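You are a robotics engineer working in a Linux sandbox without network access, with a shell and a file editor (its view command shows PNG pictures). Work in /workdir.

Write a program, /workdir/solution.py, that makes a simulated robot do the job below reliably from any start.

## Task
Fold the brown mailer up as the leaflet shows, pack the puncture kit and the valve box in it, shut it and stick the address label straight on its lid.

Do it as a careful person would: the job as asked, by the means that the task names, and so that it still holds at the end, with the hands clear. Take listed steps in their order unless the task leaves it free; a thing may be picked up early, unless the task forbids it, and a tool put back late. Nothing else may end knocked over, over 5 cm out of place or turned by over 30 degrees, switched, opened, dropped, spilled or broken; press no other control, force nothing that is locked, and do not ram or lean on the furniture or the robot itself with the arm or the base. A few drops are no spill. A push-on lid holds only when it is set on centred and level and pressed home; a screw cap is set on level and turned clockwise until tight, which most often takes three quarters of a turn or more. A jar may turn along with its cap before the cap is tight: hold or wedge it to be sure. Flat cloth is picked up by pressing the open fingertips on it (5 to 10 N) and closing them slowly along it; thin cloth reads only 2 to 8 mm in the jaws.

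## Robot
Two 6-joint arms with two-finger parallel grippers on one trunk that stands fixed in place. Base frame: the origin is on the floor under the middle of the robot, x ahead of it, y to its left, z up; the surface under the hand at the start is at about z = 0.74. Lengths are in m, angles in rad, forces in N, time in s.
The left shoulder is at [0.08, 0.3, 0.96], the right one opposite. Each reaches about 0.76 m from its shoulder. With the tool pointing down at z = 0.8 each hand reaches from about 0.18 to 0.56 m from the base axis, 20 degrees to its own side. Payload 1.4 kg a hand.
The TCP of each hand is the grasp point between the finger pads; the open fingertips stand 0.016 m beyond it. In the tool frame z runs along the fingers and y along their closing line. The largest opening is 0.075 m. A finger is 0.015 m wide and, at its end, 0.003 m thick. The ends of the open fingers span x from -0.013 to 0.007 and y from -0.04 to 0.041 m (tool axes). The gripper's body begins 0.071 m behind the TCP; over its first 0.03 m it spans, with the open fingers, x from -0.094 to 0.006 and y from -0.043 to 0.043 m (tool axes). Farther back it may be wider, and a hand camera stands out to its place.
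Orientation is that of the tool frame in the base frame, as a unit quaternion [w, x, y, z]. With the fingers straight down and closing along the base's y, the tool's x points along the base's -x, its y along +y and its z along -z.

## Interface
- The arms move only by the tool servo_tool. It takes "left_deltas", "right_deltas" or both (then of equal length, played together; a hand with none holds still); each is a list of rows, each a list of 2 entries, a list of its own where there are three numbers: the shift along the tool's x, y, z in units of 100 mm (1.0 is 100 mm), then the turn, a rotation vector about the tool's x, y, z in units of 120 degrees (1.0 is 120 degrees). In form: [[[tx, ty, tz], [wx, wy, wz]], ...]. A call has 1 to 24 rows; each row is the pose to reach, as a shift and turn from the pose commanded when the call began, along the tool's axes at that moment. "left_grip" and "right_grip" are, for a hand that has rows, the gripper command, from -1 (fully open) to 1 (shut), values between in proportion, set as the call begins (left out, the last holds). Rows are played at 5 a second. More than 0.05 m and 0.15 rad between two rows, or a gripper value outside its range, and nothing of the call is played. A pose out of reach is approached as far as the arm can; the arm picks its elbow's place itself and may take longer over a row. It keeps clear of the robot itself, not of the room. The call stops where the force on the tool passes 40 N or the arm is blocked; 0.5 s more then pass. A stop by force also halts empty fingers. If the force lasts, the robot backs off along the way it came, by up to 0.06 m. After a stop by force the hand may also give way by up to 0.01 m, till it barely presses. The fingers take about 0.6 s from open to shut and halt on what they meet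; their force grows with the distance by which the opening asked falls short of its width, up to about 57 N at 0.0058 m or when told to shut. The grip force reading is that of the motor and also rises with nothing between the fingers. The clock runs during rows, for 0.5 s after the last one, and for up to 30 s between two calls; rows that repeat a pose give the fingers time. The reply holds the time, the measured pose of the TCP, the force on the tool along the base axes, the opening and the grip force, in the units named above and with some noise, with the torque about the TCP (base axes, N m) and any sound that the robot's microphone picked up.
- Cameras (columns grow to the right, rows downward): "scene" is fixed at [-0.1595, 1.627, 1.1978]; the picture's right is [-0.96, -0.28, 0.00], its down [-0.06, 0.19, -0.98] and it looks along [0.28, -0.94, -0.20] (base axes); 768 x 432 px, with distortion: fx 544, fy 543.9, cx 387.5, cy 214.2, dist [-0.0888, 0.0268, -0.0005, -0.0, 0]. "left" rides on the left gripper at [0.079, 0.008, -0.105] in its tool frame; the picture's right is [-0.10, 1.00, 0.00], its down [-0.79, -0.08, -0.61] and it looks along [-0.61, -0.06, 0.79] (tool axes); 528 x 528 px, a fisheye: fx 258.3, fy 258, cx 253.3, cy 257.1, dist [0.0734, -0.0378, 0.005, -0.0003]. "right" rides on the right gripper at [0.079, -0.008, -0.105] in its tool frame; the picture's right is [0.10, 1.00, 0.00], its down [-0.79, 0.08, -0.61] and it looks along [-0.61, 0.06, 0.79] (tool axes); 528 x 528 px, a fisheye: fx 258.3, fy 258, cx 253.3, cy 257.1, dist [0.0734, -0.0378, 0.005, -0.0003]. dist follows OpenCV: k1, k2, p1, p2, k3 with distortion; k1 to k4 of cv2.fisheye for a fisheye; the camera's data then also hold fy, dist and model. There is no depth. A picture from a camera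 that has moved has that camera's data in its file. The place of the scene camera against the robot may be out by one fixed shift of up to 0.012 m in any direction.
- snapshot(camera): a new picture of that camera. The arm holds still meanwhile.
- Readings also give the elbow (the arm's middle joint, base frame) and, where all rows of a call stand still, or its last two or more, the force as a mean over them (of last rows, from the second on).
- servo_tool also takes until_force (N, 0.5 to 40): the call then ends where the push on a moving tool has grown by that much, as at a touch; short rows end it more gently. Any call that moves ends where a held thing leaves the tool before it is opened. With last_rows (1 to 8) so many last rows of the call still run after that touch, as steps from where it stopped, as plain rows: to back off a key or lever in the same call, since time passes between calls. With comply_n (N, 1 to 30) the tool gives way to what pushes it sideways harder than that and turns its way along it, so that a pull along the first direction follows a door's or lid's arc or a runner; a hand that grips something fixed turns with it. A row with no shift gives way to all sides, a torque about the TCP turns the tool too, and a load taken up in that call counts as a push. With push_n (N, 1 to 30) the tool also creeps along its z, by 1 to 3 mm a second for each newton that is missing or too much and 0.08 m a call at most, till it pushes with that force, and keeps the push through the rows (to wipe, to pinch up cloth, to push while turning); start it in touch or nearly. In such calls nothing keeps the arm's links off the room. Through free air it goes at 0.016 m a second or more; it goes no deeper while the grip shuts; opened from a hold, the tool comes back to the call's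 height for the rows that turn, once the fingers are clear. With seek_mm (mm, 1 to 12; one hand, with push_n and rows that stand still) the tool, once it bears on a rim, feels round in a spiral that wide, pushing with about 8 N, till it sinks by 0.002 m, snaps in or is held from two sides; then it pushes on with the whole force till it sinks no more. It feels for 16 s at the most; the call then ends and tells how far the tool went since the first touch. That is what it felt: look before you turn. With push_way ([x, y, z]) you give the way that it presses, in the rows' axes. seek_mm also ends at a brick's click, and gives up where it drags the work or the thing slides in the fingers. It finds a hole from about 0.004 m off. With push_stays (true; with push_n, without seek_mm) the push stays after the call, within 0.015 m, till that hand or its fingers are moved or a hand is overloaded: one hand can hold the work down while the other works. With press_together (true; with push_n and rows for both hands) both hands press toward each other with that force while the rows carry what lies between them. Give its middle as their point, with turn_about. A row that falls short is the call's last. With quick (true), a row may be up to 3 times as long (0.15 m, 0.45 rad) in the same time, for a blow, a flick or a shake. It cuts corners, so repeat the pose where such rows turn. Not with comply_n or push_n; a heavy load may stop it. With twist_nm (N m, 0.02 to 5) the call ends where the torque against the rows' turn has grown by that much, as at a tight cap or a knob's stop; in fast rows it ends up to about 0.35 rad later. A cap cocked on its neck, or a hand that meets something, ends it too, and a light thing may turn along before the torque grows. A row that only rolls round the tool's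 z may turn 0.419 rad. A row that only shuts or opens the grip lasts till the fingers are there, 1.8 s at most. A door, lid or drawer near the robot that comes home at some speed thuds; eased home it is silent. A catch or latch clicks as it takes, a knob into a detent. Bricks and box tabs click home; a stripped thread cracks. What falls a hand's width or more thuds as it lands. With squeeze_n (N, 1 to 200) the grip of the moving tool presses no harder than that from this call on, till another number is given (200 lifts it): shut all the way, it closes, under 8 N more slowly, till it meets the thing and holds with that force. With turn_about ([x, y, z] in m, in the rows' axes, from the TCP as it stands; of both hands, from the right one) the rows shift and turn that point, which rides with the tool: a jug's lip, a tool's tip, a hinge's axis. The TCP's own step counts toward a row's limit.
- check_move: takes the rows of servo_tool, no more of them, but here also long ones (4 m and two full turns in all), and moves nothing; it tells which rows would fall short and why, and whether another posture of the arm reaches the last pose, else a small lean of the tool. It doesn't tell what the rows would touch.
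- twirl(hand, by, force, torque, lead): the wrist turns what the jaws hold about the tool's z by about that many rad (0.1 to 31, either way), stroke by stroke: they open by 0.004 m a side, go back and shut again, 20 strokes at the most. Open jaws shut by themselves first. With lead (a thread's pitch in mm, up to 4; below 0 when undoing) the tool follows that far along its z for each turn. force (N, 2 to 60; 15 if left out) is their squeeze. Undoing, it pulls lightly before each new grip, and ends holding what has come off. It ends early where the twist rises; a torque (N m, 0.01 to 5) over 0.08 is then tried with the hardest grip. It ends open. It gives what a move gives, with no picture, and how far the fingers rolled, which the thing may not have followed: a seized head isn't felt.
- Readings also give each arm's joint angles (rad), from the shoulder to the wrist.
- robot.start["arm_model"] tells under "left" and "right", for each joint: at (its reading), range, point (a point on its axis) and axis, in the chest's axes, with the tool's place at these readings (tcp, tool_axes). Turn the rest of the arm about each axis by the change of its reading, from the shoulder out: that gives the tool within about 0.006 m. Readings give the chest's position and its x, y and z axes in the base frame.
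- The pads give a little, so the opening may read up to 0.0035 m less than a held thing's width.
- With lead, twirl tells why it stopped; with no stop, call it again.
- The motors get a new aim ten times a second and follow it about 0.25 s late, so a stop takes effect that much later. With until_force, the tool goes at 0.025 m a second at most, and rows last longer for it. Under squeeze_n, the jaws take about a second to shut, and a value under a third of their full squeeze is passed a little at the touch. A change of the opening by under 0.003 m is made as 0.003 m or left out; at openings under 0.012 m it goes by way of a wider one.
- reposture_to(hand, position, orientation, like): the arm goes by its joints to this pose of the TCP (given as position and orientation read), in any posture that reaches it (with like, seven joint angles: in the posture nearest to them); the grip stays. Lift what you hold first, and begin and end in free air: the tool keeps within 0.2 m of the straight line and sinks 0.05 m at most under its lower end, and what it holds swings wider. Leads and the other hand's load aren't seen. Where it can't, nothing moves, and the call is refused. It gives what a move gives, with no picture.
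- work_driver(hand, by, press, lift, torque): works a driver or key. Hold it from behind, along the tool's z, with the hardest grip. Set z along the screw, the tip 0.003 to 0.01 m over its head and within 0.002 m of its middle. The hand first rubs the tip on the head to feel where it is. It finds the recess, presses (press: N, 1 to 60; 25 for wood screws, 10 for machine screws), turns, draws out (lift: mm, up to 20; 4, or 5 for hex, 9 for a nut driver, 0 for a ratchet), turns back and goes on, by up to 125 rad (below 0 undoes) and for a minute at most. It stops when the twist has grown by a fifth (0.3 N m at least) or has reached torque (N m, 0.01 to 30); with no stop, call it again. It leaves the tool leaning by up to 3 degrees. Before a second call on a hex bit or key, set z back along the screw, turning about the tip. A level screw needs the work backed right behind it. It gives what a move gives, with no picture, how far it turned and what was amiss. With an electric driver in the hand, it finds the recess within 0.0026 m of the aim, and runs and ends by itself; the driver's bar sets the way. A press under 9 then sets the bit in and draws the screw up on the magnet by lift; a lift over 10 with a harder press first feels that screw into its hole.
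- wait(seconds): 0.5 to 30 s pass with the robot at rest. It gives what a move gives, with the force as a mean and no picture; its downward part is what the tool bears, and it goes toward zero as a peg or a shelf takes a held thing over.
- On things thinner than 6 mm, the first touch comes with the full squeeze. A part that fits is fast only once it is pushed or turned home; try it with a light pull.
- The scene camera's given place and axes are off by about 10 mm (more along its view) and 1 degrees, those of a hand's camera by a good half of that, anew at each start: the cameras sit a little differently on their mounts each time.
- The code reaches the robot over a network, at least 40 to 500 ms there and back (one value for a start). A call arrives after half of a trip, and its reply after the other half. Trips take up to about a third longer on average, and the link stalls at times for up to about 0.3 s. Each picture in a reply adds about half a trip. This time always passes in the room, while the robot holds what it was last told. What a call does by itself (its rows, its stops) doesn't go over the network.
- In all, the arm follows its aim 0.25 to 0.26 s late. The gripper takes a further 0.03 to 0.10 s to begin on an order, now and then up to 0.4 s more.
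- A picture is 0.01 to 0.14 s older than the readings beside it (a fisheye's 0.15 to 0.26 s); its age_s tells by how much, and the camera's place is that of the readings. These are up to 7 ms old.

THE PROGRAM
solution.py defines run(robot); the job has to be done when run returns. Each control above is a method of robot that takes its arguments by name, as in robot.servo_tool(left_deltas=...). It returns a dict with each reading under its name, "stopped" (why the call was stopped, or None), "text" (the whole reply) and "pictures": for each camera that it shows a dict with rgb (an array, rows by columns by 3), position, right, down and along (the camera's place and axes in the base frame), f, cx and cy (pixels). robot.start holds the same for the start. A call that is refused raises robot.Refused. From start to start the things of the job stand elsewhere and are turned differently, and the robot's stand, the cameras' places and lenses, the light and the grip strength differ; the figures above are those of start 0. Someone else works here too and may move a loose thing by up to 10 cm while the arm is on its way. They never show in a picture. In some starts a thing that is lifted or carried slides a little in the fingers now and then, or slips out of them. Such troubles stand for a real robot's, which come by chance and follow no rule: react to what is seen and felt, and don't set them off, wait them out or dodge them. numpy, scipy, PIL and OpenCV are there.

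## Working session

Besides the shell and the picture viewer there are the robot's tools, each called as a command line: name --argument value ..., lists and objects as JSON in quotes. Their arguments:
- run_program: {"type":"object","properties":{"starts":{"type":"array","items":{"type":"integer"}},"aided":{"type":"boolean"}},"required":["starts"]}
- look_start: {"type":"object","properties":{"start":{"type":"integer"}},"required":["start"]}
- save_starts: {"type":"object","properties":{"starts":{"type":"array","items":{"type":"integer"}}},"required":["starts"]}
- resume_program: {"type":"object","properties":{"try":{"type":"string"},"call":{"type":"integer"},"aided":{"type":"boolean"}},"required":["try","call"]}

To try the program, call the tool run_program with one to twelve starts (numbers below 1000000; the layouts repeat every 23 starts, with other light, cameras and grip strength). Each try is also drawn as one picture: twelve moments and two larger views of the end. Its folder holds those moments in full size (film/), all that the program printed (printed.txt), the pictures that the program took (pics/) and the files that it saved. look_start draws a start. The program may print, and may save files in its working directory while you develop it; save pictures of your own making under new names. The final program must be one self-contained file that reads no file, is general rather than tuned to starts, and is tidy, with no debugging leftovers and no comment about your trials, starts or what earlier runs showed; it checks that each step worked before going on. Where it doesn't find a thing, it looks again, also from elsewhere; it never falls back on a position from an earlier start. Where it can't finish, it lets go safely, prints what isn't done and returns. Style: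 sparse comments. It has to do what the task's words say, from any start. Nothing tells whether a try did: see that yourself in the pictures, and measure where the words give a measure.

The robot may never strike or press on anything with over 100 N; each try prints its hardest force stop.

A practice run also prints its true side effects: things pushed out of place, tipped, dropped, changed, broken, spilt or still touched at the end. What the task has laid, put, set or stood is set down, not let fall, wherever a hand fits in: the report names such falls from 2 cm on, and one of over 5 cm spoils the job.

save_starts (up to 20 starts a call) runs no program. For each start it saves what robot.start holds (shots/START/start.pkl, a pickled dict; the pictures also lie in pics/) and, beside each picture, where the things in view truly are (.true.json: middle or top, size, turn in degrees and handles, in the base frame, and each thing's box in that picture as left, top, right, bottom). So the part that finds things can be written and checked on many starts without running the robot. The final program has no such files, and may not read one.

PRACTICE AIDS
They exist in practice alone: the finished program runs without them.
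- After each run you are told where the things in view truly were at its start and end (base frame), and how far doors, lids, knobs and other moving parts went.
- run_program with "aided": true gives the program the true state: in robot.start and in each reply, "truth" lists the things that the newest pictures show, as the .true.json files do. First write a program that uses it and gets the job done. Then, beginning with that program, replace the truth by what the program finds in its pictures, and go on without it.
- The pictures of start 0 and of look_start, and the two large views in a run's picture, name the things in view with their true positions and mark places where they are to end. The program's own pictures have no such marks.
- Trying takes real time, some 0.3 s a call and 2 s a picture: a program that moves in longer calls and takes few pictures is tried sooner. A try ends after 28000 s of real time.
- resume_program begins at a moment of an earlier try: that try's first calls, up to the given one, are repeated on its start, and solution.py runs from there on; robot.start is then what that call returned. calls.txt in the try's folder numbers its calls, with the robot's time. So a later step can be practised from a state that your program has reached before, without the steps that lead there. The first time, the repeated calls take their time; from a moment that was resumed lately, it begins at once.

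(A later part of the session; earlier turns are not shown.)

```bash
cd /workdir/dev; sed -n 1,420p p5_steps.py
```

```text
# ---------------------------------------------------------------- the steps

class Side:
    """Poses for work at one side of the mailer: the jaws close along u, which runs outward; lengths in mm."""

    def __init__(self, out, flip, along, pitch):
        self.turn, self.flip, self.along, self.pitch = rz(rad(out)), flip, along, pitch

    def key(self, u, z, lean, gap=0, push=(0, 0), finger=1):
        """The end of the outer finger (or, with -1, the inner) at (u, z), the hand leaning outward."""
        R = self.turn @ tool(90 * self.flip, self.pitch, lean * self.flip)
        corner = R @ vec(6 * np.sign(self.pitch), -finger * self.flip * gap / 2, 0) * MM
        tip = self.turn @ vec(u, self.along, z) * MM - corner
        return Key(tip, R, gap * MM, wrench(self.turn @ vec(push[0], 0, push[1]), corner))


def sides(out, alongs, pitches=(-20, -10, 0, 10, 20, 30)):
    return [Side(out, *way) for way in product((1, -1), alongs, pitches)]


def slack(key):
    return key._replace(push=SLACK)


def with_parts(name):
    return [part for part in NAMES if MOVES_WITH[INDEX[part], INDEX[name]]]


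class Press(Hold):
    """A fingertip presses on the card."""

    def __init__(self, states, points, force, height=CARD, tilts=TILTS):
        ways = [stylus((*point, height), R, -force * UP) for point in points for R in tilts]
        keys = pick(stacked(ways), (slice(None), None))
        self.offer(ways, keys, states, 2 * from_card(hand_balls(*keys[:3]), states, skip=3)[:, 0] - MM, len(ways))

    def take(self, job, arm, seat):
        job.approach(arm, slack(seat)._replace(tip=seat.tip + 10 * MM * UP))
        job.follow(arm, [slack(seat), seat], 0.02)
        job.eyes.moved()

    def release(self, job, arm, seat):
        job.leave(arm, -0.03 * arm.aim[1][:, 2])


class Pinch(Hold):
    """A standing panel is pinched from above; if a wall is named, that is then stood upright."""

    def __init__(self, states, name, points, force=0, wall=None, squeeze=22):
        self.name, self.wall, self.force, self.squeeze = name, wall, force, squeeze
        self.after = {wall: 88} if wall else {}
        ways, state = list(product(points, (1, -1), (-55, -45, -30, -15, 0, 15, 30, 45, 55))), states[0]
        upright = self.stood(state, 90)
        keys = stacked([stacked([self.at(way, state, 40, 36), self.at(way, state, 0, 36), self.at(way, upright, press=force)]) for way in ways])
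        centres = hand_balls(*keys[:3])
        room = np.minimum(from_card(centres[:, :2], [state], [name], skip=3).min(1), from_card(centres[:, 2], states[1:] + [upright], [name], skip=3))
        self.offer(ways, keys, [state, state, upright], 2 * room - 1e-4 * np.abs([way[2] for way in ways]), len(ways))

    def stood(self, state, angle):
        return bent(state, **{self.wall: angle}) if self.wall else state

    def at(self, way, state, off=0, gap=CARD, press=0, lift=0):
        (x, y), flip, pitch = way
        shape, along = local_shape(state), rz(rad(pitch)) @ vec(0, -np.sign(y), 0)
        R = shape.R[INDEX[self.name]] @ np.array([np.cross(flip * UP, along), flip * UP, along]).T
        return Key(shape.at(self.name, x, y + off * np.sign(y)) + (lift * MM - TABLE) * UP, R, gap * MM, wrench(-press * UP))

    def grip(self, job, arm, way):
        job.approach(arm, self.at(way, job.state, 40, 36))
        job.follow(arm, [self.at(way, job.state, 0, 36)], 0.04)
        job.body.settle(arm)
        job.squeeze(arm, self.squeeze)
        job.eyes.moved(3 * MM, 3)

    def take(self, job, arm, way, upright=89):
        self.grip(job, arm, way)
        if self.wall:
            angles = np.linspace(job.eyes.angle(self.wall), upright, 3)
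            job.follow(arm, [self.at(way, self.stood(job.state, angle), press=3) for angle in angles], 0.03, 1)
            job.eyes.expect(3, **{self.wall: upright})
        else:
            job.follow(arm, [self.at(way, job.state, press=self.force)], 0.03, 1)

    def release(self, job, arm, way):
        job.follow(arm, [self.at(way, job.state)], 0.03, 1)
        job.unclasp(arm, 40)
        job.follow(arm, [self.at(way, job.state, 45, 40)], 0.05)
        job.eyes.expect(**{self.wall or self.name: None})
        job.eyes.moved(2 * MM, 1)

    def do(self, job, arm, way, seat):
        self.take(job, arm, way, 93)
        job.dwell(2)
        self.release(job, arm, way)


def handle(states, force=0):
    return Pinch(states, "front", [(x, -88) for x in (-45, -25, 0, 25, 45)], force, "front")


class Slide:
    """A fingertip of each hand bears on the flat card and takes it along a way."""
    POINTS = {"base": [(x, y) for x in (-62, 62) for y in (-42, 42)], "back": [(-45, 90), (45, 90)],
              "lid": [(x, y) for x in (-50, 50) for y in (150, 212)],
              "outer_l": [(-115, -35), (-115, 35)], "outer_r": [(115, -35), (115, 35)]}
    LEANS = np.array([tool(*a) for a in product(range(-90, 91, 30), (-15, 0, 20, 35), (-25, 0, 25))])

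    def __init__(self, room, state, poses):
        self.poses = poses
        flat = [name for name in self.POINTS if (np.abs(state[3:-1][MOVES_WITH[INDEX[name]][1:]]) < rad(10)).all()]
        points = vec(*[(*point, CARD) for name in flat for point in self.POINTS[name]])
        if state[2 + INDEX["lid"]] > rad(60):
            points = vec(*product((-68, 68), (-46, 46), [TOP]))
        some, found = poses[np.linspace(0, len(poses) - 1, 5).astype(int)], []
        for arm in room.body.arms:
            keys = self.keys(arm, points[:, None, None], self.LEANS[:, None], some)
            ease, centres = ease_at(room, arm, keys, some)
            ease = np.minimum(ease, 2 * room.on_table(centres[..., 0, :])).min(-1)
            ease = np.minimum(ease, 0.03) - 0.03 * (1 + self.LEANS[:, 2, 2])
            k = np.repeat(np.arange(len(points)), 12), np.argsort(-ease, 1)[:, :12].ravel()
            card = 2 * from_card(hand_balls(keys.tip[k], keys.R[k], 0.0), [state], skip=3).min(-1) + 4 * MM
            found.append((points[k[0]], self.LEANS[k[1]], np.minimum(ease[k], card), centres[k]))
        left, right = found
        lever = norm(left[0][:, None] - right[0]) * MM
        score = np.minimum(np.minimum.outer(left[2], right[2]), (lever - 0.13) / 2)
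        for j in np.argsort(-score.max(0)):
            score[:, j] = np.min([score[:, j]] + [apart(left[3][:, k], right[3][j, k]) for k in range(len(some))], 0)
        best = np.unravel_index(room.swayed(score).argmax(), score.shape)
        self.score, self.seats = score[best], [(hand[0][k], hand[1][k]) for hand, k in zip(found, best)]

    @staticmethod
    def keys(arm, point, lean, poses):
        """The hand keeps its bearing to the arm while the card turns under it."""
        reach = placed(Key(point * MM, DOWN, 0, 0), poses)[0] - foot(arm.side)
        return stylus(point, rz(np.arctan2(reach[..., 1], reach[..., 0]) - poses[..., 2]) @ lean, -9 * UP)

    def do(self, job):
        arms = job.body.arms
        # The hand that reaches farther across goes first.
        order = sorted(zip(arms, self.seats), key=lambda pair: pair[0].side * placed(self.keys(pair[0], *pair[1], job.state[:3]), job.state)[0][1])
        job.park(order[1][0])
        for arm, seat in order:
            key = self.keys(arm, *seat, job.state[:3])
            job.approach(arm, slack(key)._replace(tip=key.tip + 10 * MM * UP))
        poses = self.poses + np.linspace(1, 0, len(self.poses))[:, None] * wrap(job.state[:3] - self.poses[0])
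        tracks = {arm: placed(self.keys(arm, *seat, poses), poses) for arm, seat in zip(arms, self.seats)}

        def both(rows, lift, press, drag, speed):
            job.body.play({arm: [(tips[k] + lift * UP, R[k], wrench(drag * unit(np.gradient(tips, axis=0))[k] - press * UP)) for k in rows]
                           for arm, (tips, R) in tracks.items()}, speed)

        both([0], 0, 0, 0, 0.02)
        both([0], 0, 9, 0, 0.02)
        job.eyes.moved(8 * MM, 4, poses[-1])
        both(range(len(poses)), 0, 9, 4, 0.06)
        both([-1], 0, 0, 0, 0.03)
        both([-1], 0.02, 0, 0, 0.04)


class Carry:
    """The mailer is dragged along a way by its front wall."""

    def __init__(self, room, state, poses):
        self.poses, self.hold, self.score = poses, handle([state]), -np.inf
        some = poses[np.linspace(0, len(poses) - 1, 7).astype(int)]
        for arm in room.body.arms:
            ease = np.min([self.hold.ease(room, arm, self.hold.keys, pose)[0].min(1) for pose in some], 0)
            ease = np.minimum(np.minimum(ease, self.hold.merit), 0.03) - 1e-4 * np.abs([way[0][0] for way in self.hold.ways])
            if ease.max() > self.score:
                self.score, self.arm, self.way = ease.max(), arm, self.hold.ways[ease.argmax()]

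    def do(self, job):
        job.park(job.room.other(self.arm))
        self.hold.grip(job, self.arm, self.way)
        poses = self.poses + np.linspace(1, 0, len(self.poses))[:, None] * wrap(job.state[:3] - self.poses[0])
        key = self.hold.at(self.way, job.state, lift=5)
        job.eyes.moved(4 * MM, 3, poses[-1])
        job.body.play({self.arm: list(zip(*placed(key, poses)))}, 0.06)
        self.hold.release(job, self.arm, self.way)


class Prise(Step):
    """One fingertip stands on the card while the other, squeezing a flat panel's edge, swings it up till the crease sets."""
    name, hinge, length = "front", 61.5, 55
    spots = [(0.4, 0.04, -55), (0.4, 0.02, -130), (0.38, 0.15, -45), (0.37, 0.14, -145), (0.48, 0.05, 5), (0.48, 0.05, 35),
             (0.48, 0.04, 150), (0.48, 0.04, 178)]

    def __init__(self, state, angle):
        self.angle, self.after = angle, {"front": spring_back(angle)}
        self.rest = max(0, deg(state[2 + INDEX["front"]]))
        ways = sides(-90, (-60, -35, 35, 60), (-10, 0, 10, 20))
        keys = stacked([stacked(self.path(way)[3::2] + self.path(way)[-1:]) for way in ways])
        room = 8 * MM + 2 * from_card(hand_balls(*keys[:3]), [state], with_parts("front"), skip=6).min(-1)
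        self.offer(ways, keys, [state] * 5, np.minimum(room, ENOUGH) - 1e-4 * np.abs([way.pitch for way in ways]))

    def path(self, way):
        foot = vec(self.hinge + self.length * np.cos(rad(self.rest)) - 70, CARD)
        key = partial(way.key, lean=2.4, gap=75, finger=-1)
        drop = self.length * np.sin(rad(self.rest))
        keys = [key(foot[0], 13 + drop), key(*foot), key(*foot)._replace(push=wrench(-10 * UP)), key(*foot, push=(0, -28))]
        keys[-1].push[1] *= 0.75
        for angle in np.linspace(self.rest, self.angle, 7):
            span = vec(self.hinge, 0) + self.length * polar(angle) - foot
            lean = np.arcsin(drop / norm(span)) - np.arctan2(span[1], span[0])
            keys.append(way.key(*foot, deg(lean), np.sqrt(span @ span - drop ** 2), (-6, -28), -1))
        return keys

    def do(self, job, arm, way, seat):
        keys = self.path(way)
        job.approach(arm, keys[0])
        job.follow(arm, keys[1:4], 0.02)
        job.follow(arm, keys[3:4], 0.02, 1, squeeze_n=16, rest=6)
        for part in (keys[4:7], keys[7:9], keys[9:]):
            job.follow(arm, part, 0.01, 1)
        job.follow(arm, [keys[-1]._replace(push=keys[-1].push / 3)], 0.02, -1, squeeze_n=200)
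        job.leave(arm)


def finger_skin():
    """Points on a finger, from the end of its gripping face; y runs toward its back."""
    up = np.arange(0, 57, 2.0)
    back, thick = np.interp(up, (0, 22, 36, 56), (5, 16, 27, 56)), np.interp(up, (0, 16, 32, 56), (3, 5.5, 10, 20))
    return np.vstack([np.c_[x, y, -up] for x, share in ((6 + 0 * up, 1), (3 - back / 2, 1), (-back, 0.6)) for y in (0 * up, share * thick)]) * MM


SKIN = finger_skin()


def spring_back(angle):
    return 0.6 * (angle - 12)


def strain(ease):
    return np.exp(-np.maximum(ease, -0.05) / 0.006)


def easiest_paths(ease, turning):
    """For each tilt at the middle key: the cost of the easiest run of tilts through all keys, and that run."""
    cost, middle = strain(ease), ease.shape[1] // 2
    total, runs = cost[:, middle].copy(), [np.arange(len(ease))]
    for columns in (range(middle), range(ease.shape[1] - 1, middle, -1)):
        so_far, came = 0, []
        for k in columns:
            options = so_far + cost[:, k] + (turning[k].T if k < middle else turning[k - 1])
            came.append(options.argmin(1))
            so_far = options.min(1)
        total += so_far
        runs.reverse()
        for step in came[::-1]:
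            runs.append(step[runs[-1]])
    return total, np.transpose(runs)


class Fold(Step):
    """A fingertip pushes a panel round its crease from behind. A route lists (angle, x, y, force), with places on the flat blank."""

    def __init__(self, state, name, touched, routes, seats, press, gap=0.0, dwell=6):
        self.name, self.touched, self.gap, self.dwell, self.angle = name, touched, gap, dwell, routes[0][-1][0]
        self.angles = np.linspace(deg(state[2 + INDEX[name]]), self.angle, 8)
        self.states = [self.bent(state, angle) for angle in self.angles]
        usable = np.abs(TILTS[:, 2, 1]) > (0.3 if gap else -1)
        turns, self.tilts = TURNS[usable][:, usable], TILTS[usable]
        self.turning = np.where(turns < rad(37), 0.08 * turns, 1e6)
        self.routes = [self.follow(np.transpose([np.interp(self.angles, *np.transpose(route)[[0, k]]) for k in (1, 2, 3)]))
                       for route in routes]
        self.hold, self.after = self.holder(seats, press), {name: max(spring_back(self.angles[-1]) + 5, self.angles[0])}

    def holder(self, seats, press):
        return Press(self.states, seats, press)

    def bent(self, state, angle):
        return bent(state, **{self.name: angle})

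    def leading(self, state, lead):
        return 1 + lead

    def touch(self, shape, point, normal):
        """Where the pushing finger's end is when it bears on the card at or beside the point, and by how much it leads the rest."""
        R = self.tilts
        lower = -np.sign(R[:, 2, 1] + 1e-9)[:, None] * R[..., 1]
        skin = SKIN[:, :1] * R[:, None, :, 0] + SKIN[:, 1:2] * lower[:, None] + SKIN[:, 2:] * R[:, None, :, 2]
        if not self.gap:
            skin = np.concatenate([skin, skin - 2 * SKIN[:, 1:2] * lower[:, None]], 1)
        upper = np.resize(SKIN[:, 2], skin.shape[1]) < -0.02
        end, lead, some = np.tile(point, (len(R), 1)), np.zeros(len(R)), np.arange(len(R))
        for share in (0.8, 0.8, 0.8, 1):
            depth = np.full(skin[some].shape[:2], -0.03)
            for k in map(INDEX.get, self.touched):
                local = (end[some, None] + skin[some] - shape.t[k]) @ shape.R[k]
                depth = np.maximum(depth, np.where(beyond_outline(k, local[..., :2]) < 0, local[..., 2] + CARD / 2 * MM, -1))
            sunk = np.maximum(depth.max(1), -6 * MM)
            end[some] -= sunk[:, None] * normal
            lead[some] = depth[:, ~upper].max(1) - depth[:, upper].max(1)
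            lack = np.maximum(TABLE - end[some, 2] - skin[some, :, 2].min(1), 0)
            end[some] += (share * lack / R[some, 2, 2])[:, None] * R[some, :, 2]
            some = some[lack > 0]
        return end, lower, lead

    def follow(self, marks):
        """For each tilt of the hand: keys that just touch the card, how well they do, and the way in."""
        R, keys, merit, gap = self.tilts, [], [], np.full(len(self.tilts), self.gap)
        for state, (x, y, force) in zip(self.states, marks):
            shape = local_shape(state)
            k = min(map(INDEX.get, self.touched), key=lambda k: beyond_outline(k, vec(x, y) * MM))
            point, normal = shape.at(NAMES[k], x, y), shape.R[k][:, 2]
            end, lower, lead = self.touch(shape, point, normal)
            tip = end - self.gap / 2 * lower - TABLE * UP
            slant = np.minimum(R[..., 2] @ normal, 0)
            push = force * (1 + slant ** 2)[:, None] * unit(normal - slant[:, None] * R[..., 2])
            keys.append(Key(tip, R, gap, np.stack([push, np.cross(self.gap / 2 * lower, push)], 1)))
            centres = hand_balls(tip, R, gap)
            body = card_distance(shape, centres[:, FINGERS:] + TABLE * UP) - RADII[FINGERS:centres.shape[1]]
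            overlap = -beyond_outline(k, ((end - shape.t[k]) @ shape.R[k])[:, :2])
            merit.append(np.min([8 * MM + 2 * from_card(centres, [state], self.touched, skip=3), 4 * MM + 2 * body.min(1),
                                 0.1 * (slant + 0.95), 8 * MM + 3 * overlap,
                                 0.05 + (end - point) @ normal, self.leading(state, lead)], 0))
            if len(keys) == 1:
                away = tip - 0.012 * (R[..., 2] + normal)
                away[:, 2] = np.maximum(away[:, 2], np.minimum(tip[:, 2] + 8 * MM, 0.025))
        sweeps = np.array([self.sweep(keys[k:k + 2], merit[k:k + 2], self.states[k:k + 2]) for k in range(len(keys) - 1)])
        return Key(*(np.swapaxes(a, 0, 1) for a in stacked(keys))), np.transpose(merit), away, sweeps

    def sweep(self, keys, merit, states):
        """For each pair of tilts at two keys: the room that the hand has on its way from one to the other."""
        room, shape = np.full(self.turning.shape, 0.05), local_shape(np.mean(states, 0))
        i, j = np.nonzero((self.turning < 1) & (merit[0][:, None] > 0) & (merit[1] > 0))
        a, b = (hand_balls(*key[:3]) + TABLE * UP for key in keys)
        radii = RADII[:a.shape[1]]
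        near = [card_distance(shape, centres, self.touched) - radii for centres in (a, b)]
        pair, ball = np.nonzero((near[0][i] + near[1][j] < norm(a[i] - b[j]) + 0.01) & (norm(a[i] - b[j]) > 0.025))
        for t in (0.25, 0.5, 0.75):
            distance = card_distance(shape, (1 - t) * a[i[pair], ball] + t * b[j[pair], ball], self.touched) - radii[ball]
            np.minimum.at(room, (i[pair], j[pair]), 8 * MM + 2 * distance)
        return room

    def candidates(self, room, arm, pose):
        found, columns = [], np.arange(len(self.states))
        for keys, merit, away, sweeps in self.routes:
            ease, centres = self.ease(room, arm, keys, pose)
            ease = np.minimum(ease, merit)
            cost, runs = easiest_paths(np.minimum(ease, 0.03), self.turning + strain(sweeps))
            for run in runs[np.argsort(cost)[:8]]:
                least = min(ease[run, columns].min(), sweeps[columns[:-1], run[:-1], run[1:]].min())
                found.append((min(least, ENOUGH) + 0.2 * least - 5e-4 * self.turning[run[1:], run[:-1]].sum() / 0.08,
                              arm, (pick(keys, (run, columns)), away[run[0]]), centres[run, columns]))
        return found

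    def do(self, job, arm, way, seat):
        keys = [pick(way[0], k) for k in range(len(self.states))]
        outside = slack(keys[0])._replace(tip=way[1])
        low = self.gap and keys[0].tip[2] < 0.02
        job.approach(arm, outside)
        if low:
            job.follow(arm, [outside._replace(tip=np.r_[outside.tip[:2], keys[0].tip[2]], push=wrench(-UP))], 0.02)
        job.follow(arm, [keys[0]._replace(push=keys[0].push / 2 - wrench(2 * UP * low))], 0.02)
        job.bear(arm, keys[1:] + keys[-1:])
        job.dwell(self.dwell)
        job.eyes.expect(12, **self.after)
        job.follow(arm, [slack(key) for key, angle in zip(keys, self.angles) if angle > spring_back(self.angles[-1]) - 20][::-1], 0.08)
        job.leave(arm, -0.04 * arm.aim[1][:, 2])


class Front(Fold):
    spots = Prise.spots

    def __init__(self, state, angle):
        routes = [[(0, x, -108, 4), (60, x, -106, 4.5), (angle, x, -103, 5)] for x in (-35, 35)]
        super().__init__(state, "front", with_parts("front"), routes, list(product((-45, -20, 0, 20, 45), (10, 35))), 24, 0.03, 4)


class Tilt(Fold):
    """With the back wall held down, the base is swung up: that opens the way to get behind the wall."""
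    spots = Prise.spots

    def __init__(self, state, angle):
        routes = [[(0, x, -108, 1.5), (30, x, -106, 1.5), (angle, x, -100, 1.5)] for x in (-35, 35)]
        super().__init__(state, "back", with_parts("front"), routes, list(product((-50, -25, 0, 25, 50), (88, 98))), 20, 0.03, 4)
        self.after["rock"] = self.after["back"]

    def bent(self, state, angle):
        return bent(state, back=angle, rock=angle)


class Flatten(Step):
    """A mailer that has come to rest on its back wall is tipped back onto its base."""
    name, after, need = "rock", {"rock": 0}, 0.008

    def __init__(self, state):
        states = [bent(state, rock=share * deg(state[-1])) for share in (1, 1, 0.5, 0)]
        ways = list(product(product((-50, 0, 50), (0, 25)), TILTS[TILTS[:, 2, 2] < -0.8]))
        shapes = list(map(local_shape, states))
        keys = stacked([stacked([stylus((shape.at("base", *point, off) - TABLE * UP) / MM, R) for shape, off in zip(shapes, (18, 2, 2, 3))])
                        for point, R in ways])
        centres = hand_balls(*keys[:3])
        room = np.min([from_card(centres[:, k], [s], skip=3) for k, s in enumerate(states)], 0)
        self.offer([pick(keys, k) for k in range(len(ways))], keys, states, 2 * room, 200)

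    def do(self, job, arm, way, seat):
        job.approach(arm, pick(way, 0))
        job.follow(arm, [pick(way, k) for k in (1, 2, 3)], 0.03)
        job.leave(arm)


class Back(Fold):
    need, spots = 0.009, Prise.spots

    def __init__(self, state, angle):
        routes = [[(30, s * 90, 168, 1.5), (60, s * 80, 160, 1.5), (95, s * 45, 158, 1.7), (125, s * 15, 140, 2.5), (145, s * 5, 107, 6), (angle, s * 5, 105, 8)]
                  for s in (-1, 1)]
        super().__init__(state, "back", ["back", "lid", "wing_l", "wing_r"], routes, list(product((-125, -112, 112, 125), (-30, -12))), 17, dwell=20)
        # So far over, the ears bear on the side walls and bend back.
        self.after.update(back_ear_l=-25, back_ear_r=-25)


class Ear(Fold):
    """An ear is pushed low down and with the very fingertip, or its wall would bend instead."""
    need = 0.014
```

```bash
cd /workdir/dev; sed -n 421,802p p5_steps.py
```

```text
    def __init__(self, state, name, angle):
        self.wall = NAMES[PARENT[INDEX[name]]]
        x, y = 123 * (1 if name.endswith("_r") else -1), 75 * (1 if self.wall == "back" else -1)
        route = [(0, x, y, 1), (80, x, 1.05 * y, 1.3), (angle, x, y, 1.5)]
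        super().__init__(state, name, [name], [route], list(product((-45, -20, 0, 20, 45), (-30, 0, 25))), 12, dwell=3)
        self.after[self.wall] = deg(self.states[-1][2 + INDEX[self.wall]])

    def bent(self, state, angle):
        return bent(state, **{self.name: angle, self.wall: deg(state[2 + INDEX[self.wall]]) - 6 * np.sin(rad(min(angle, 90)))})

    def leading(self, state, lead):
        return np.maximum(0.012 + 2 * lead, 0.009 + 0.2 * lead) + 0.04 * np.sin(state[2 + INDEX[self.name]]) ** 4


class Wing(Fold):
    """A lid wing is pushed round while the other hand pinches the tuck flap."""
    spots = [(0.36, 0.03, -92)]

    def __init__(self, state, name, angle):
        s = 1 if name.endswith("_r") else -1
        super().__init__(state, name, [name], [[(0, s * 106, y, 2.5), (angle, s * 108, y, 3)] for y in (190, 205)], [(s * 25, 250), (s * 45, 250)], 6, dwell=8)

    def holder(self, seats, press):
        return Pinch(self.states[:1], "tuck", seats, press, squeeze=30)


class Roll(Step):
    """The side is swung up by its end; with the jaws astride it, the inner wall is turned down and pinched home."""
    # Outer, top and inner crease angles; the hand's lean; the jaws' gap; the force.
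    RISE = ((5, 6, 5, 42, 0, 1), (14, 16, 10, 42, 0, 2), (30, 23, 11, 42, 10, 2), (50, 21, 9, 42, 30, 2), (70, 18, 7, 42, 50, 2),
            (90, 18, 7, 42, 66, 3), (92, 36, 13, 38, 68, 4))
    OVER = ((91, 61, 13, 24, 66, 4), (90, 80, 23, 14, 58, 4), (90, 91, 42, 7, 47, 4), (90, 92, 58, 2, 35, 4), (90, 92, 70, 0, 26, 3))
    spots = [(0.42, 0.04, -90), (0.42, 0.16, -90), (0.38, 0.275, -68), (0.47, 0.18, -60)]

    def __init__(self, state, end):
        self.name, parts = "inner" + end, [name + end for name in ("outer", "top", "inner")]
        self.rest = [deg(state[2 + INDEX[part]]) for part in parts]
        self.flat, self.sprung, marks = self.rest[0] < 9, sum(self.rest) > 120, np.array(self.RISE + self.OVER)
        self.marks = marks[marks[:, :3].sum(1) > (250 if sum(self.rest) > 250 else 200 if self.sprung else sum(self.rest) + 5)]
        self.first = (*self.rest, *(np.interp(sum(self.rest), marks[:, :3].sum(1), marks[:, k]) for k in (3, 4)), 0)
        ways, some = sides(0 if end == "_r" else 180, (-15, -5, 5), range(-30, 41, 10)), self.marks[::-2]
        keys = stacked([stacked(self.under(way)[1:2] + [self.at(way, *mark) for mark in some]) for way in ways])
        room = 8 * MM + 2 * from_card(hand_balls(*keys[:3]), [state], parts + ["front_ear" + end, "back_ear" + end], skip=6).min(-1)
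        states = [bent(state, front=90, **dict(zip(parts, mark))) for mark in (self.rest, *some)]
        self.offer(ways, keys, states, np.minimum(room, ENOUGH) - 1e-4 * np.abs([way.pitch for way in ways]))
        self.hold, self.after = handle([state] + states, 12), dict.fromkeys(parts, 88)

    def under(self, way):
        if self.flat:
            return [way.key(216, 14, 38), way.key(210, 3, 38), way.key(187, 3, 38)]
        if sum(self.rest) > 250:
            return [way.key(78, z, 0, 30, finger=0) for z in (75, 60, 30)]
        if self.sprung:
            # The outer finger stands the wall up again.
            points = [vec(83.2, CARD / 2) + 42 * polar(angle) + np.interp(angle, (30, 60), (9, 2)) * polar(angle - 90)
                      for angle in np.linspace(self.rest[0], 92, 4)]
            return [way.key(*point, 30, 70) for point in [points[0] + vec(4, 0) + off * polar(60) for off in (35, 0)] + points]
        return [self.at(way, *self.first, off=off) for off in (14, 8, 0)]

    def at(self, way, outer, top, inner, lean, gap, force, off=0):
        """The inner finger behind the side's end: the edge bears on the finger till the fingertip bears on the card."""
        slopes = np.cumsum((outer, top, inner))
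        edge = vec(83.2, CARD / 2) + polar(slopes) @ (55.1, 6.8, 53.5) + CARD / 2 * polar(slopes[-1] - 90)
        slope = max(slopes[-1], 99 - lean)
        point = edge - np.interp(slope, (140, 230), (13, 10)) * polar(slope) + (off + np.interp(slope, (100, 230), (2.5, 0))) * polar(slope - 90)
        return way.key(*point, lean, gap, force * polar(slope + 90), -1)

    def do(self, job, arm, way, seat):
        holder, clicks = job.room.other(arm), job.body.clicks
        job.done.discard((Seat, "top" + self.name[-2:]))
        job.approach(arm, self.under(way)[0])
        job.follow(arm, self.under(way)[1:2], 0.02)
        job.follow(holder, [self.hold.at(seat, job.state, lift=34 * self.flat)], 0.04, 1)
        job.follow(arm, self.under(way)[2:], 0.02)
        job.follow(holder, [self.hold.at(seat, job.state, press=press) for press in (0, 12)], 0.03, 1)
        for mark in self.marks:
            job.follow(arm, [self.at(way, *mark)], 0.05)
        job.follow(arm, [way.key(75, 11, 0, 28, finger=0)], 0.02)
        for force, u in ((18, 77), (30, 79)):
            job.squeeze(arm, force)
            job.follow(arm, [way.key(u, 14, 0, 10, finger=0)], 0.02, 1, rest=3)
        # A light pinch that slips down the wall draws the tabs into their slots.
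        gap = arm.gap / MM + 0.9
        for attempt in range(4):
            if job.body.clicks > clicks:
                break
            if attempt:
                job.unclasp(arm, 14)
                job.follow(arm, [way.key(79, 24, 0, 14, finger=0)], 0.03)
            job.unclasp(arm, gap)
            squeeze = arm.squeeze
            for z, force in ((14, 4), (10, 9), (12, 0)):
                job.follow(arm, [way.key(79, z, 0, gap, (0, -force), finger=0)], 0.02)
            gap += 0.3 if squeeze > 10 else -0.3
        job.unclasp(arm, 28)
        job.leave(arm, 60 * MM * UP)


class Seat(Step):
    """The fingertips, set across a rolled wall's top, press its tabs home."""

    def __init__(self, state, end):
        self.name, self.x = "top" + end, 79 if end == "_r" else -79
        self.after = {name + end: 90 for name in ("outer", "top", "inner")}
        ways = [tool(heading, pitch, lean) for heading, pitch, lean in product((0, 180), (-8, 0, 8), range(-40, 41, 10))]
        keys = stacked([stacked([self.at(R, 72), self.at(R, 58, 22)]) for R in ways])
        self.offer(ways, keys, [state] * 2, np.minimum(2 * from_card(hand_balls(*keys[:3]), [state], skip=3).min(1), ENOUGH)
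                   - 0.01 * (1 + keys.R[:, 0, 2, 2]))

    def at(self, R, z, force=0):
        return Key(vec(self.x, -8, z) * MM, R, 0.0, wrench(-force * UP))

    def do(self, job, arm, way, seat):
        job.approach(arm, self.at(way, 70))
        job.follow(arm, [self.at(way, 58, force) for force in (0, 20)], 0.02, rest=3)
        job.leave(arm)


class Move(Step):
    """A small box is taken by its long sides and set down at one of the spots (centre, axes, cost), given in the mailer's frame."""
    need, LIFT = 0.008, 19

    def __init__(self, state, name, block, spots, height, pitches):
        self.name, self.block, self.height = name, block, height
        self.lying = self.spot(state, *block.pose)
        ways = list(product(spots, (0, 180), pitches, (0, -12)))
        keys = stacked([stacked([self.at_start(way, 50), self.at_start(way), self.at_end(way, height), self.at_end(way, wider=8)]) for way in ways])
        room = 6 * MM + 2 * from_card(hand_balls(*keys[:3]), [state], skip=3).min(1)
        self.offer(ways, keys, [state] * 4, np.minimum(room, 0.03) - [way[0][2] - 1e-4 * way[3] for way in ways], len(ways))

    @staticmethod
    def spot(state, x, y, yaw, cost=0):
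        return rz(-state[2]) @ vec(x - state[0], y - state[1], 8 * MM), rz(yaw - state[2]), cost

    def key(self, way, centre, R, gap, push=0):
        pitch, along = way[2:]
        return Key(centre + R @ vec(along, 0, 6 * np.sin(rad(abs(pitch))) - 6) * MM, R @ tool(0, pitch), gap, wrench(-push * UP))

    def at_start(self, way, lift=0):
        return self.key(way, self.lying[0] + lift * MM * UP, self.lying[1] @ rz(rad(way[1])), WIDE)

    def at_end(self, way, lift=0, wider=0, push=0):
        centre, R, _ = way[0]
        return self.key(way, centre + lift * MM * (UP - R[:, 0] / 5), R, 2 * self.block.half[1] + wider * MM, push)

    def best(self, room, pose, least=-1):
        return super().best(room.without(self.name), pose, least)

    def sight(self, job, view):
        """Find the box in a view from close by; it is to be where it is believed."""
        block, believed = find_box([view], self.name, job.room.table), job.room.blocks[self.name]
        if block is None:
            raise Missing(self.name)
        block.yaw = believed.yaw + wrap(2 * (block.yaw - believed.yaw)) / 2
        job.room.blocks[self.name] = block
        log("  sight", self.name, (block.pose - believed.pose) * (1e3, 1e3, deg(1)))  # DEV
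        if travel(block.pose, believed.pose) > 0.03:
            raise Moved(self.name)
        self.block, self.lying = block, self.spot(job.state, *block.pose)

    def in_hand(self, job, arm, way, gripped):
        """The way, corrected for where along the jaws the box now sits; gripped is the view when they shut on it."""
        view, block = job.eyes.view(arm, cargo=True), copy(self.block)
        view.p, view.R = gripped.p, gripped.R
        share = block.trace(view, box_colour(view, self.name), 0.05, (20, 12, 8, 5, 3), 2 * MM)
        slid = (block.centre - self.block.centre) @ rz(self.block.yaw + rad(way[1]))[:, 0] / MM
        log("  in hand", share, slid)  # DEV
        if abs(arm.gap - 2 * block.half[1]) > 8 * MM:
            raise Missing(self.name)
        return way[:3] + (way[3] - slid * (share > 0.5),)

    def do(self, job, arm, way, seat):
        self.sight(job, job.approach(arm, self.at_start(way, 50)))
        job.follow(arm, [self.at_start(way, 30)], 0.04)
        job.body.settle(arm)
        job.follow(arm, [self.at_start(way)], 0.04)
        job.body.settle(arm)
        job.squeeze(arm, 9)
        if abs(arm.gap - 2 * self.block.half[1]) > 6 * MM:
            raise Missing(self.name)
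        gripped = job.eyes.view(arm)
        arm.cargo, arm.taken = (job.room.blocks.pop(self.name).frame() - arm.aim[0]) @ arm.aim[1], arm.aim
        job.follow(arm, [self.at_start(way, self.LIFT)], 0.04, 1)
        job.bring(arm, self.at_end(way, self.height), 0.14)
        way = self.in_hand(job, arm, way, gripped)
        job.follow(arm, [self.at_end(way, self.height - 5)], 0.03, 1)
        job.body.settle(arm, within=1.5 * MM)
        job.follow(arm, [self.at_end(way, 10), self.at_end(way, push=2)], 0.04, 1)
        job.unclasp(arm, arm.gap / MM + 9)
        centre, R = placed(Key(*way[0][:2], 0, 0), job.state)
        job.room.blocks[self.name] = Block(*centre[:2], np.arctan2(R[1, 0], R[0, 0]), 2 * self.block.half)
        job.follow(arm, [self.at_end(way, max(self.height, 50), 9)], 0.05)
        job.unclasp(arm, 75)
        self.sight(job, job.eyes.view(arm))


class Pack(Move):
    """A box goes into one half of the mailer, the hand leaning off the side wall and the lid."""
    spots = [(0.42, 0.08, -90)]

    def __init__(self, state, name, block, x):
        super().__init__(state, name, block, [(vec(x, 4, 15) * MM, rz(np.pi / 2) @ rx(rad(-10 * np.sign(x))), 0)], 80, (20, 25, 30, 35))


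class Crease(Pinch):
    """The tuck flap is pinched and swung forward, bearing down on the lid to keep the mailer in place."""
    spots = Wing.spots

    def __init__(self, state, angle):
        self.name, self.wall, self.squeeze, self.after = "tuck", None, 30, {"lid": 0, "tuck": spring_back(angle) + 6}
        self.marks = [(deg(state[2 + INDEX["lid"]]) * (1 - t) - 8 * t, deg(state[2 + INDEX["tuck"]]) * (1 - t) + angle * t) for t in np.linspace(0, 1, 6)]
        ways = list(product([(x, 256) for x in (-20, 0, 20)], (1, -1), range(-40, 41, 10)))
        states = [state] + [bent(state, lid=lid, tuck=tuck) for lid, tuck in self.marks[1::2]]
        keys = stacked([stacked([self.at(way, state, 40, 36)] + [self.at(way, s, press=4) for s in states[1:]]) for way in ways])
        centres = hand_balls(*keys[:3])
        room = np.min([from_card(centres[:, k], [s], ["tuck"], skip=3) for k, s in enumerate(states)], 0)
        self.offer(ways, keys, states, 2 * room - 1e-4 * np.abs([way[2] for way in ways]))

    def do(self, job, arm, way, seat):
        self.grip(job, arm, way)
        states = [bent(job.state, lid=lid, tuck=tuck) for lid, tuck in self.marks]
        for state in states:
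            job.follow(arm, [self.at(way, state, press=4)], 0.05, 1)
        job.dwell(3)
        job.eyes.expect(6, **self.after)
        job.follow(arm, [self.at(way, state, press=4) for state in (states[-2], job.state)], 0.05, 1)
        self.release(job, arm, way)


class Shut(Step):
    """A fingertip turns the tuck flap down; the jaws close on it and the lid as on a wedge, take that into the mailer, and press the lid home."""
    name, after = "lid", {"lid": 88, "tuck": 90}
    HINGE, LID, SHANK, TUCK = vec(-61.5, 56.5), 119.7, 33, 120
    # While the wedge is let go: the lid's angle, the hand's lean, the jaws' gap and the force on the lid.
    HOME = ((76, 27, 40, 3), (79, 13, 48, 3), (83, 0, 58, 4), (91, 0, 68, 8))
    need, spots = 0.012, [(0.38, 0.03, -95), (0.4, 0.18, -140), (0.4, -0.15, -40)]

    def __init__(self, state):
        self.rest = lid, tuck = deg(state[2 + np.array([INDEX["lid"], INDEX["tuck"]])])
        self.marks = [(lid + np.clip(45 - lid, 0, 16) * t ** 0.5, tuck + t * (self.TUCK - tuck)) for t in (0.2, 0.45, 0.7, 0.95)]
        ways, marks = sides(-90, (-25, 0, 25), range(-30, 41, 10)), [self.rest, self.marks[-1], (55, self.TUCK), (74, self.TUCK), (90, 92)]
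        keys = stacked([stacked([self.on_tuck(way, *self.rest, 14), self.on_tuck(way, *marks[1]), self.wedge(way, 55),
                                 self.wedge(way, 74), self.on_lid(way, *self.HOME[-1])]) for way in ways])
        centres, states = hand_balls(*keys[:3]), [bent(state, lid=lid, tuck=tuck) for lid, tuck in marks]
        room = np.min([from_card(centres[:, k], [state], skip=8) for k, state in enumerate(states)], 0)
        self.offer(ways, keys, states, np.minimum(2 * room - 0.012, ENOUGH) - 1e-4 * np.abs([way.pitch for way in ways]))
        if lid > 8:
            # On a lid that leans forward the push would shove the mailer back.
            self.hold = Press(states, list(product((-81, 81), (-35, 0, 35))), 14, TOP, TILTS[np.abs(TILTS[:, 0, 0]) < 0.5])

    def lean(self, lid):
        return lid + self.TUCK / 2 - 90

    def on_tuck(self, way, lid, tuck, off=0):
        """The force is the one that bends both creases so far from their rest."""
        shank = self.SHANK * polar(90 - lid - tuck) + (CARD / 2 + off) * polar(180 - lid - tuck)
        levers = np.array([self.LID * polar(90 - lid) + shank, shank])
        push = np.linalg.solve(levers[:, ::-1] * (1, -1), (185, 170) * np.minimum((vec(lid, tuck) - self.rest) / (18, 48), 1))
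        return way.key(*self.HINGE + levers[0], self.lean(self.marks[-1][0]), 46, push)

    def wedge(self, way, lid):
        lever = self.LID * polar(90 - lid) - self.SHANK * polar(90 - self.lean(lid))
        return way.key(*self.HINGE + lever, self.lean(lid), 34, (0, -230 / max(lever[0], 55)), 0)

    def on_lid(self, way, lid, lean, gap, force):
        return way.key(*self.HINGE + (self.LID - self.SHANK - 4) * polar(90 - lid) + CARD / 2 * polar(180 - lid), lean, gap, (0, -force), -1)

    def tuck_in(self, job, arm, way):
        job.follow(arm, [self.on_tuck(way, *self.rest)], 0.02)
        for mark in self.marks:
            job.follow(arm, [self.on_tuck(way, *mark)], 0.03)
        job.squeeze(arm, 10, 34)
        job.eyes.moved(5 * MM, 3)
        for lid in np.linspace(self.marks[-1][0], 74, 7):
            job.follow(arm, [self.wedge(way, lid)], 0.04)
            if norm(arm.tip - arm.aim[0]) > 0.022:
                job.body.play({arm: [arm.pose]}, 0.04)
                raise Snag("the lid won't go down")
        for mark in self.HOME:
            job.follow(arm, [self.on_lid(way, *mark)], 0.03, squeeze_n=200)
        job.dwell(5)

    def do(self, job, arm, way, seat):
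        job.approach(arm, self.on_tuck(way, *self.rest, 14))
        try:
            self.tuck_in(job, arm, way)
        finally:
            job.unclasp(arm, 75)
            job.leave(arm, -0.06 * arm.aim[1][:, 2])


class Dab(Step):
    """Both fingertips press on the shut lid, at one place after another."""
    after = {"lid": 90}

    def __init__(self, state, name, points, force, gap):
        self.name, self.points, self.force, self.gap = name, points, force, gap
        ways = [tool(heading, pitch) for heading, pitch in product((90, -90), (-15, 0, 15, 30))]
        keys = stacked([stacked([self.at(R, points[0], 25), self.at(R, points[-1], 0, force)]) for R in ways])
        self.offer(ways, keys, [state] * 2, ENOUGH - 0.01 * (1 + keys.R[:, 0, 2, 2]))

    def at(self, R, point, lift, force=0):
        return stylus((*point, TOP + lift), R, -force * UP)._replace(gap=self.gap * MM)

    def do(self, job, arm, way, seat):
        job.approach(arm, self.at(way, self.points[0], 25))
        for point in self.points:
            job.follow(arm, [self.at(way, point, lift, force) for lift, force in ((9, 0), (0, 0), (0, self.force))], 0.03, rest=3)
            if point is self.points[-1]:
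                job.dwell(10)
            job.follow(arm, [self.at(way, point, lift) for lift in (0, 9)], 0.04)
        job.leave(arm)


class Label(Step):
    """The label's free end is lifted on one finger and pinched; it is peeled off and laid down from its far end."""
    name, ACROSS, FAR, FREE = "label", 18, -58.5, 96

    def __init__(self, state, label):
        self.label, self.state = label, state
        self.hold = Press([state], [(self.ACROSS + x, y) for x in (-20, 0) for y in (5, 20)], 10, TOP)

    def at_feeder(self, way, u, z, gap=0):
        key, turn = way[0].key(u, z, way[1], gap), rz(self.label.yaw - self.state[2])
        origin = rz(-self.state[2]) @ (self.label.centre - vec(*self.state[:2], TABLE)) - 0.075 * UP
        return key._replace(tip=origin + turn @ key.tip, R=turn @ key.R)

    def at_lid(self, way, slope, lift=0, back=0, gap=0):
        """The hand with the label's far end on the lid and its chord at this slope."""
        bend = rad(90 - way[2] - slope)
        u, z = vec(self.FAR + back, TOP + lift) + self.FREE * (1 - 0.09 * bend ** 2) * polar(slope)
        key = way[0].key(u, z, way[2], gap)
        return key._replace(tip=key.tip + vec(self.ACROSS * MM, 0, 0))

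    def best(self, room, pose, least=-1):
        self.state = np.r_[pose[:3], self.state[3:]]
        ways = list(product(sides(-90, (0,), (-30, -20, -10, 0, 10, 20, 30)), (22, 30), (35, 45)))
        keys = stacked([stacked([self.at_feeder(way, 55, 63, 36), self.at_feeder(way, 0, 190), self.at_lid(way, 55), self.at_lid(way, 8)]) for way in ways])
        self.offer(ways, keys, [self.state] * 4, ENOUGH + 1e-4 * np.array([lean + laying - 75 - abs(side.pitch) for side, lean, laying in ways]))
        return super().best(room.without("feeder"), pose, least)

    def sight(self, job, arm):
        view = job.eyes.view(arm)
        share = self.label.trace(view, view.glow, 0.2, height_sd=4 * MM)
        log("  label", share, self.label.centre * 1e3, deg(self.label.yaw))  # DEV
        if share < 0.5:
            raise Missing("label")
        self.state = job.state

    def peel(self, job, arm, way):
        self.state = job.state
        job.room.go(arm, *placed(self.at_feeder(way, 68, 110, 36), self.state), 36 * MM)
        self.sight(job, arm)
        job.follow(arm, [self.at_feeder(way, 66, 85, 36)], 0.03)
        job.body.settle(arm)
        self.sight(job, arm)
        job.follow(arm, [self.at_feeder(way, 63, 66, 36), self.at_feeder(way, 55, 63, 36)], 0.02)
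        job.body.settle(arm, within=MM)
        job.follow(arm, [self.at_feeder(way, 50, 70, 36), self.at_feeder(way, 44, 84, 36)], 0.02)
        job.squeeze(arm, 10)
        job.follow(arm, [self.at_feeder(way, u, z) for u, z in ((28, 105), (15, 135), (0, 165), (0, 190))], 0.04, 1)
        arm.cargo = vec(*product((-0.038, 0, 0.038), [0], (0.02, 0.06, 0.1))) @ ry(rad(way[0].pitch))
        peek(); job.eyes.view(arm); log(TRUTH["address label"])  # DEV

    def lay(self, job, arm, way):
        slope = 90 - way[2] + 8
        job.bring(arm, self.at_lid(way, slope, 40), 0.08)
        job.follow(arm, [self.at_lid(way, slope, 8)], 0.03, 1)
        job.body.settle(arm, within=MM)
        job.follow(arm, [self.at_lid(way, angle) for angle in (slope, 45, 35, 25, 15, 8)], 0.03, 1)
        peek(); job.eyes.view(arm); log(TRUTH["address label"])  # DEV

    def perform(self, job, arm, way, seat):
        holder = job.room.other(arm)
        job.park(holder)
        self.peel(job, arm, way)
        self.lay(job, arm, way)
        self.hold.take(job, holder, seat)
        job.unclasp(arm, 16)
        job.follow(arm, [self.at_lid(way, 8, 0, back, 16) for back in (0, 50)], 0.02)
        job.park(arm)
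        self.hold.release(job, holder, seat)
```

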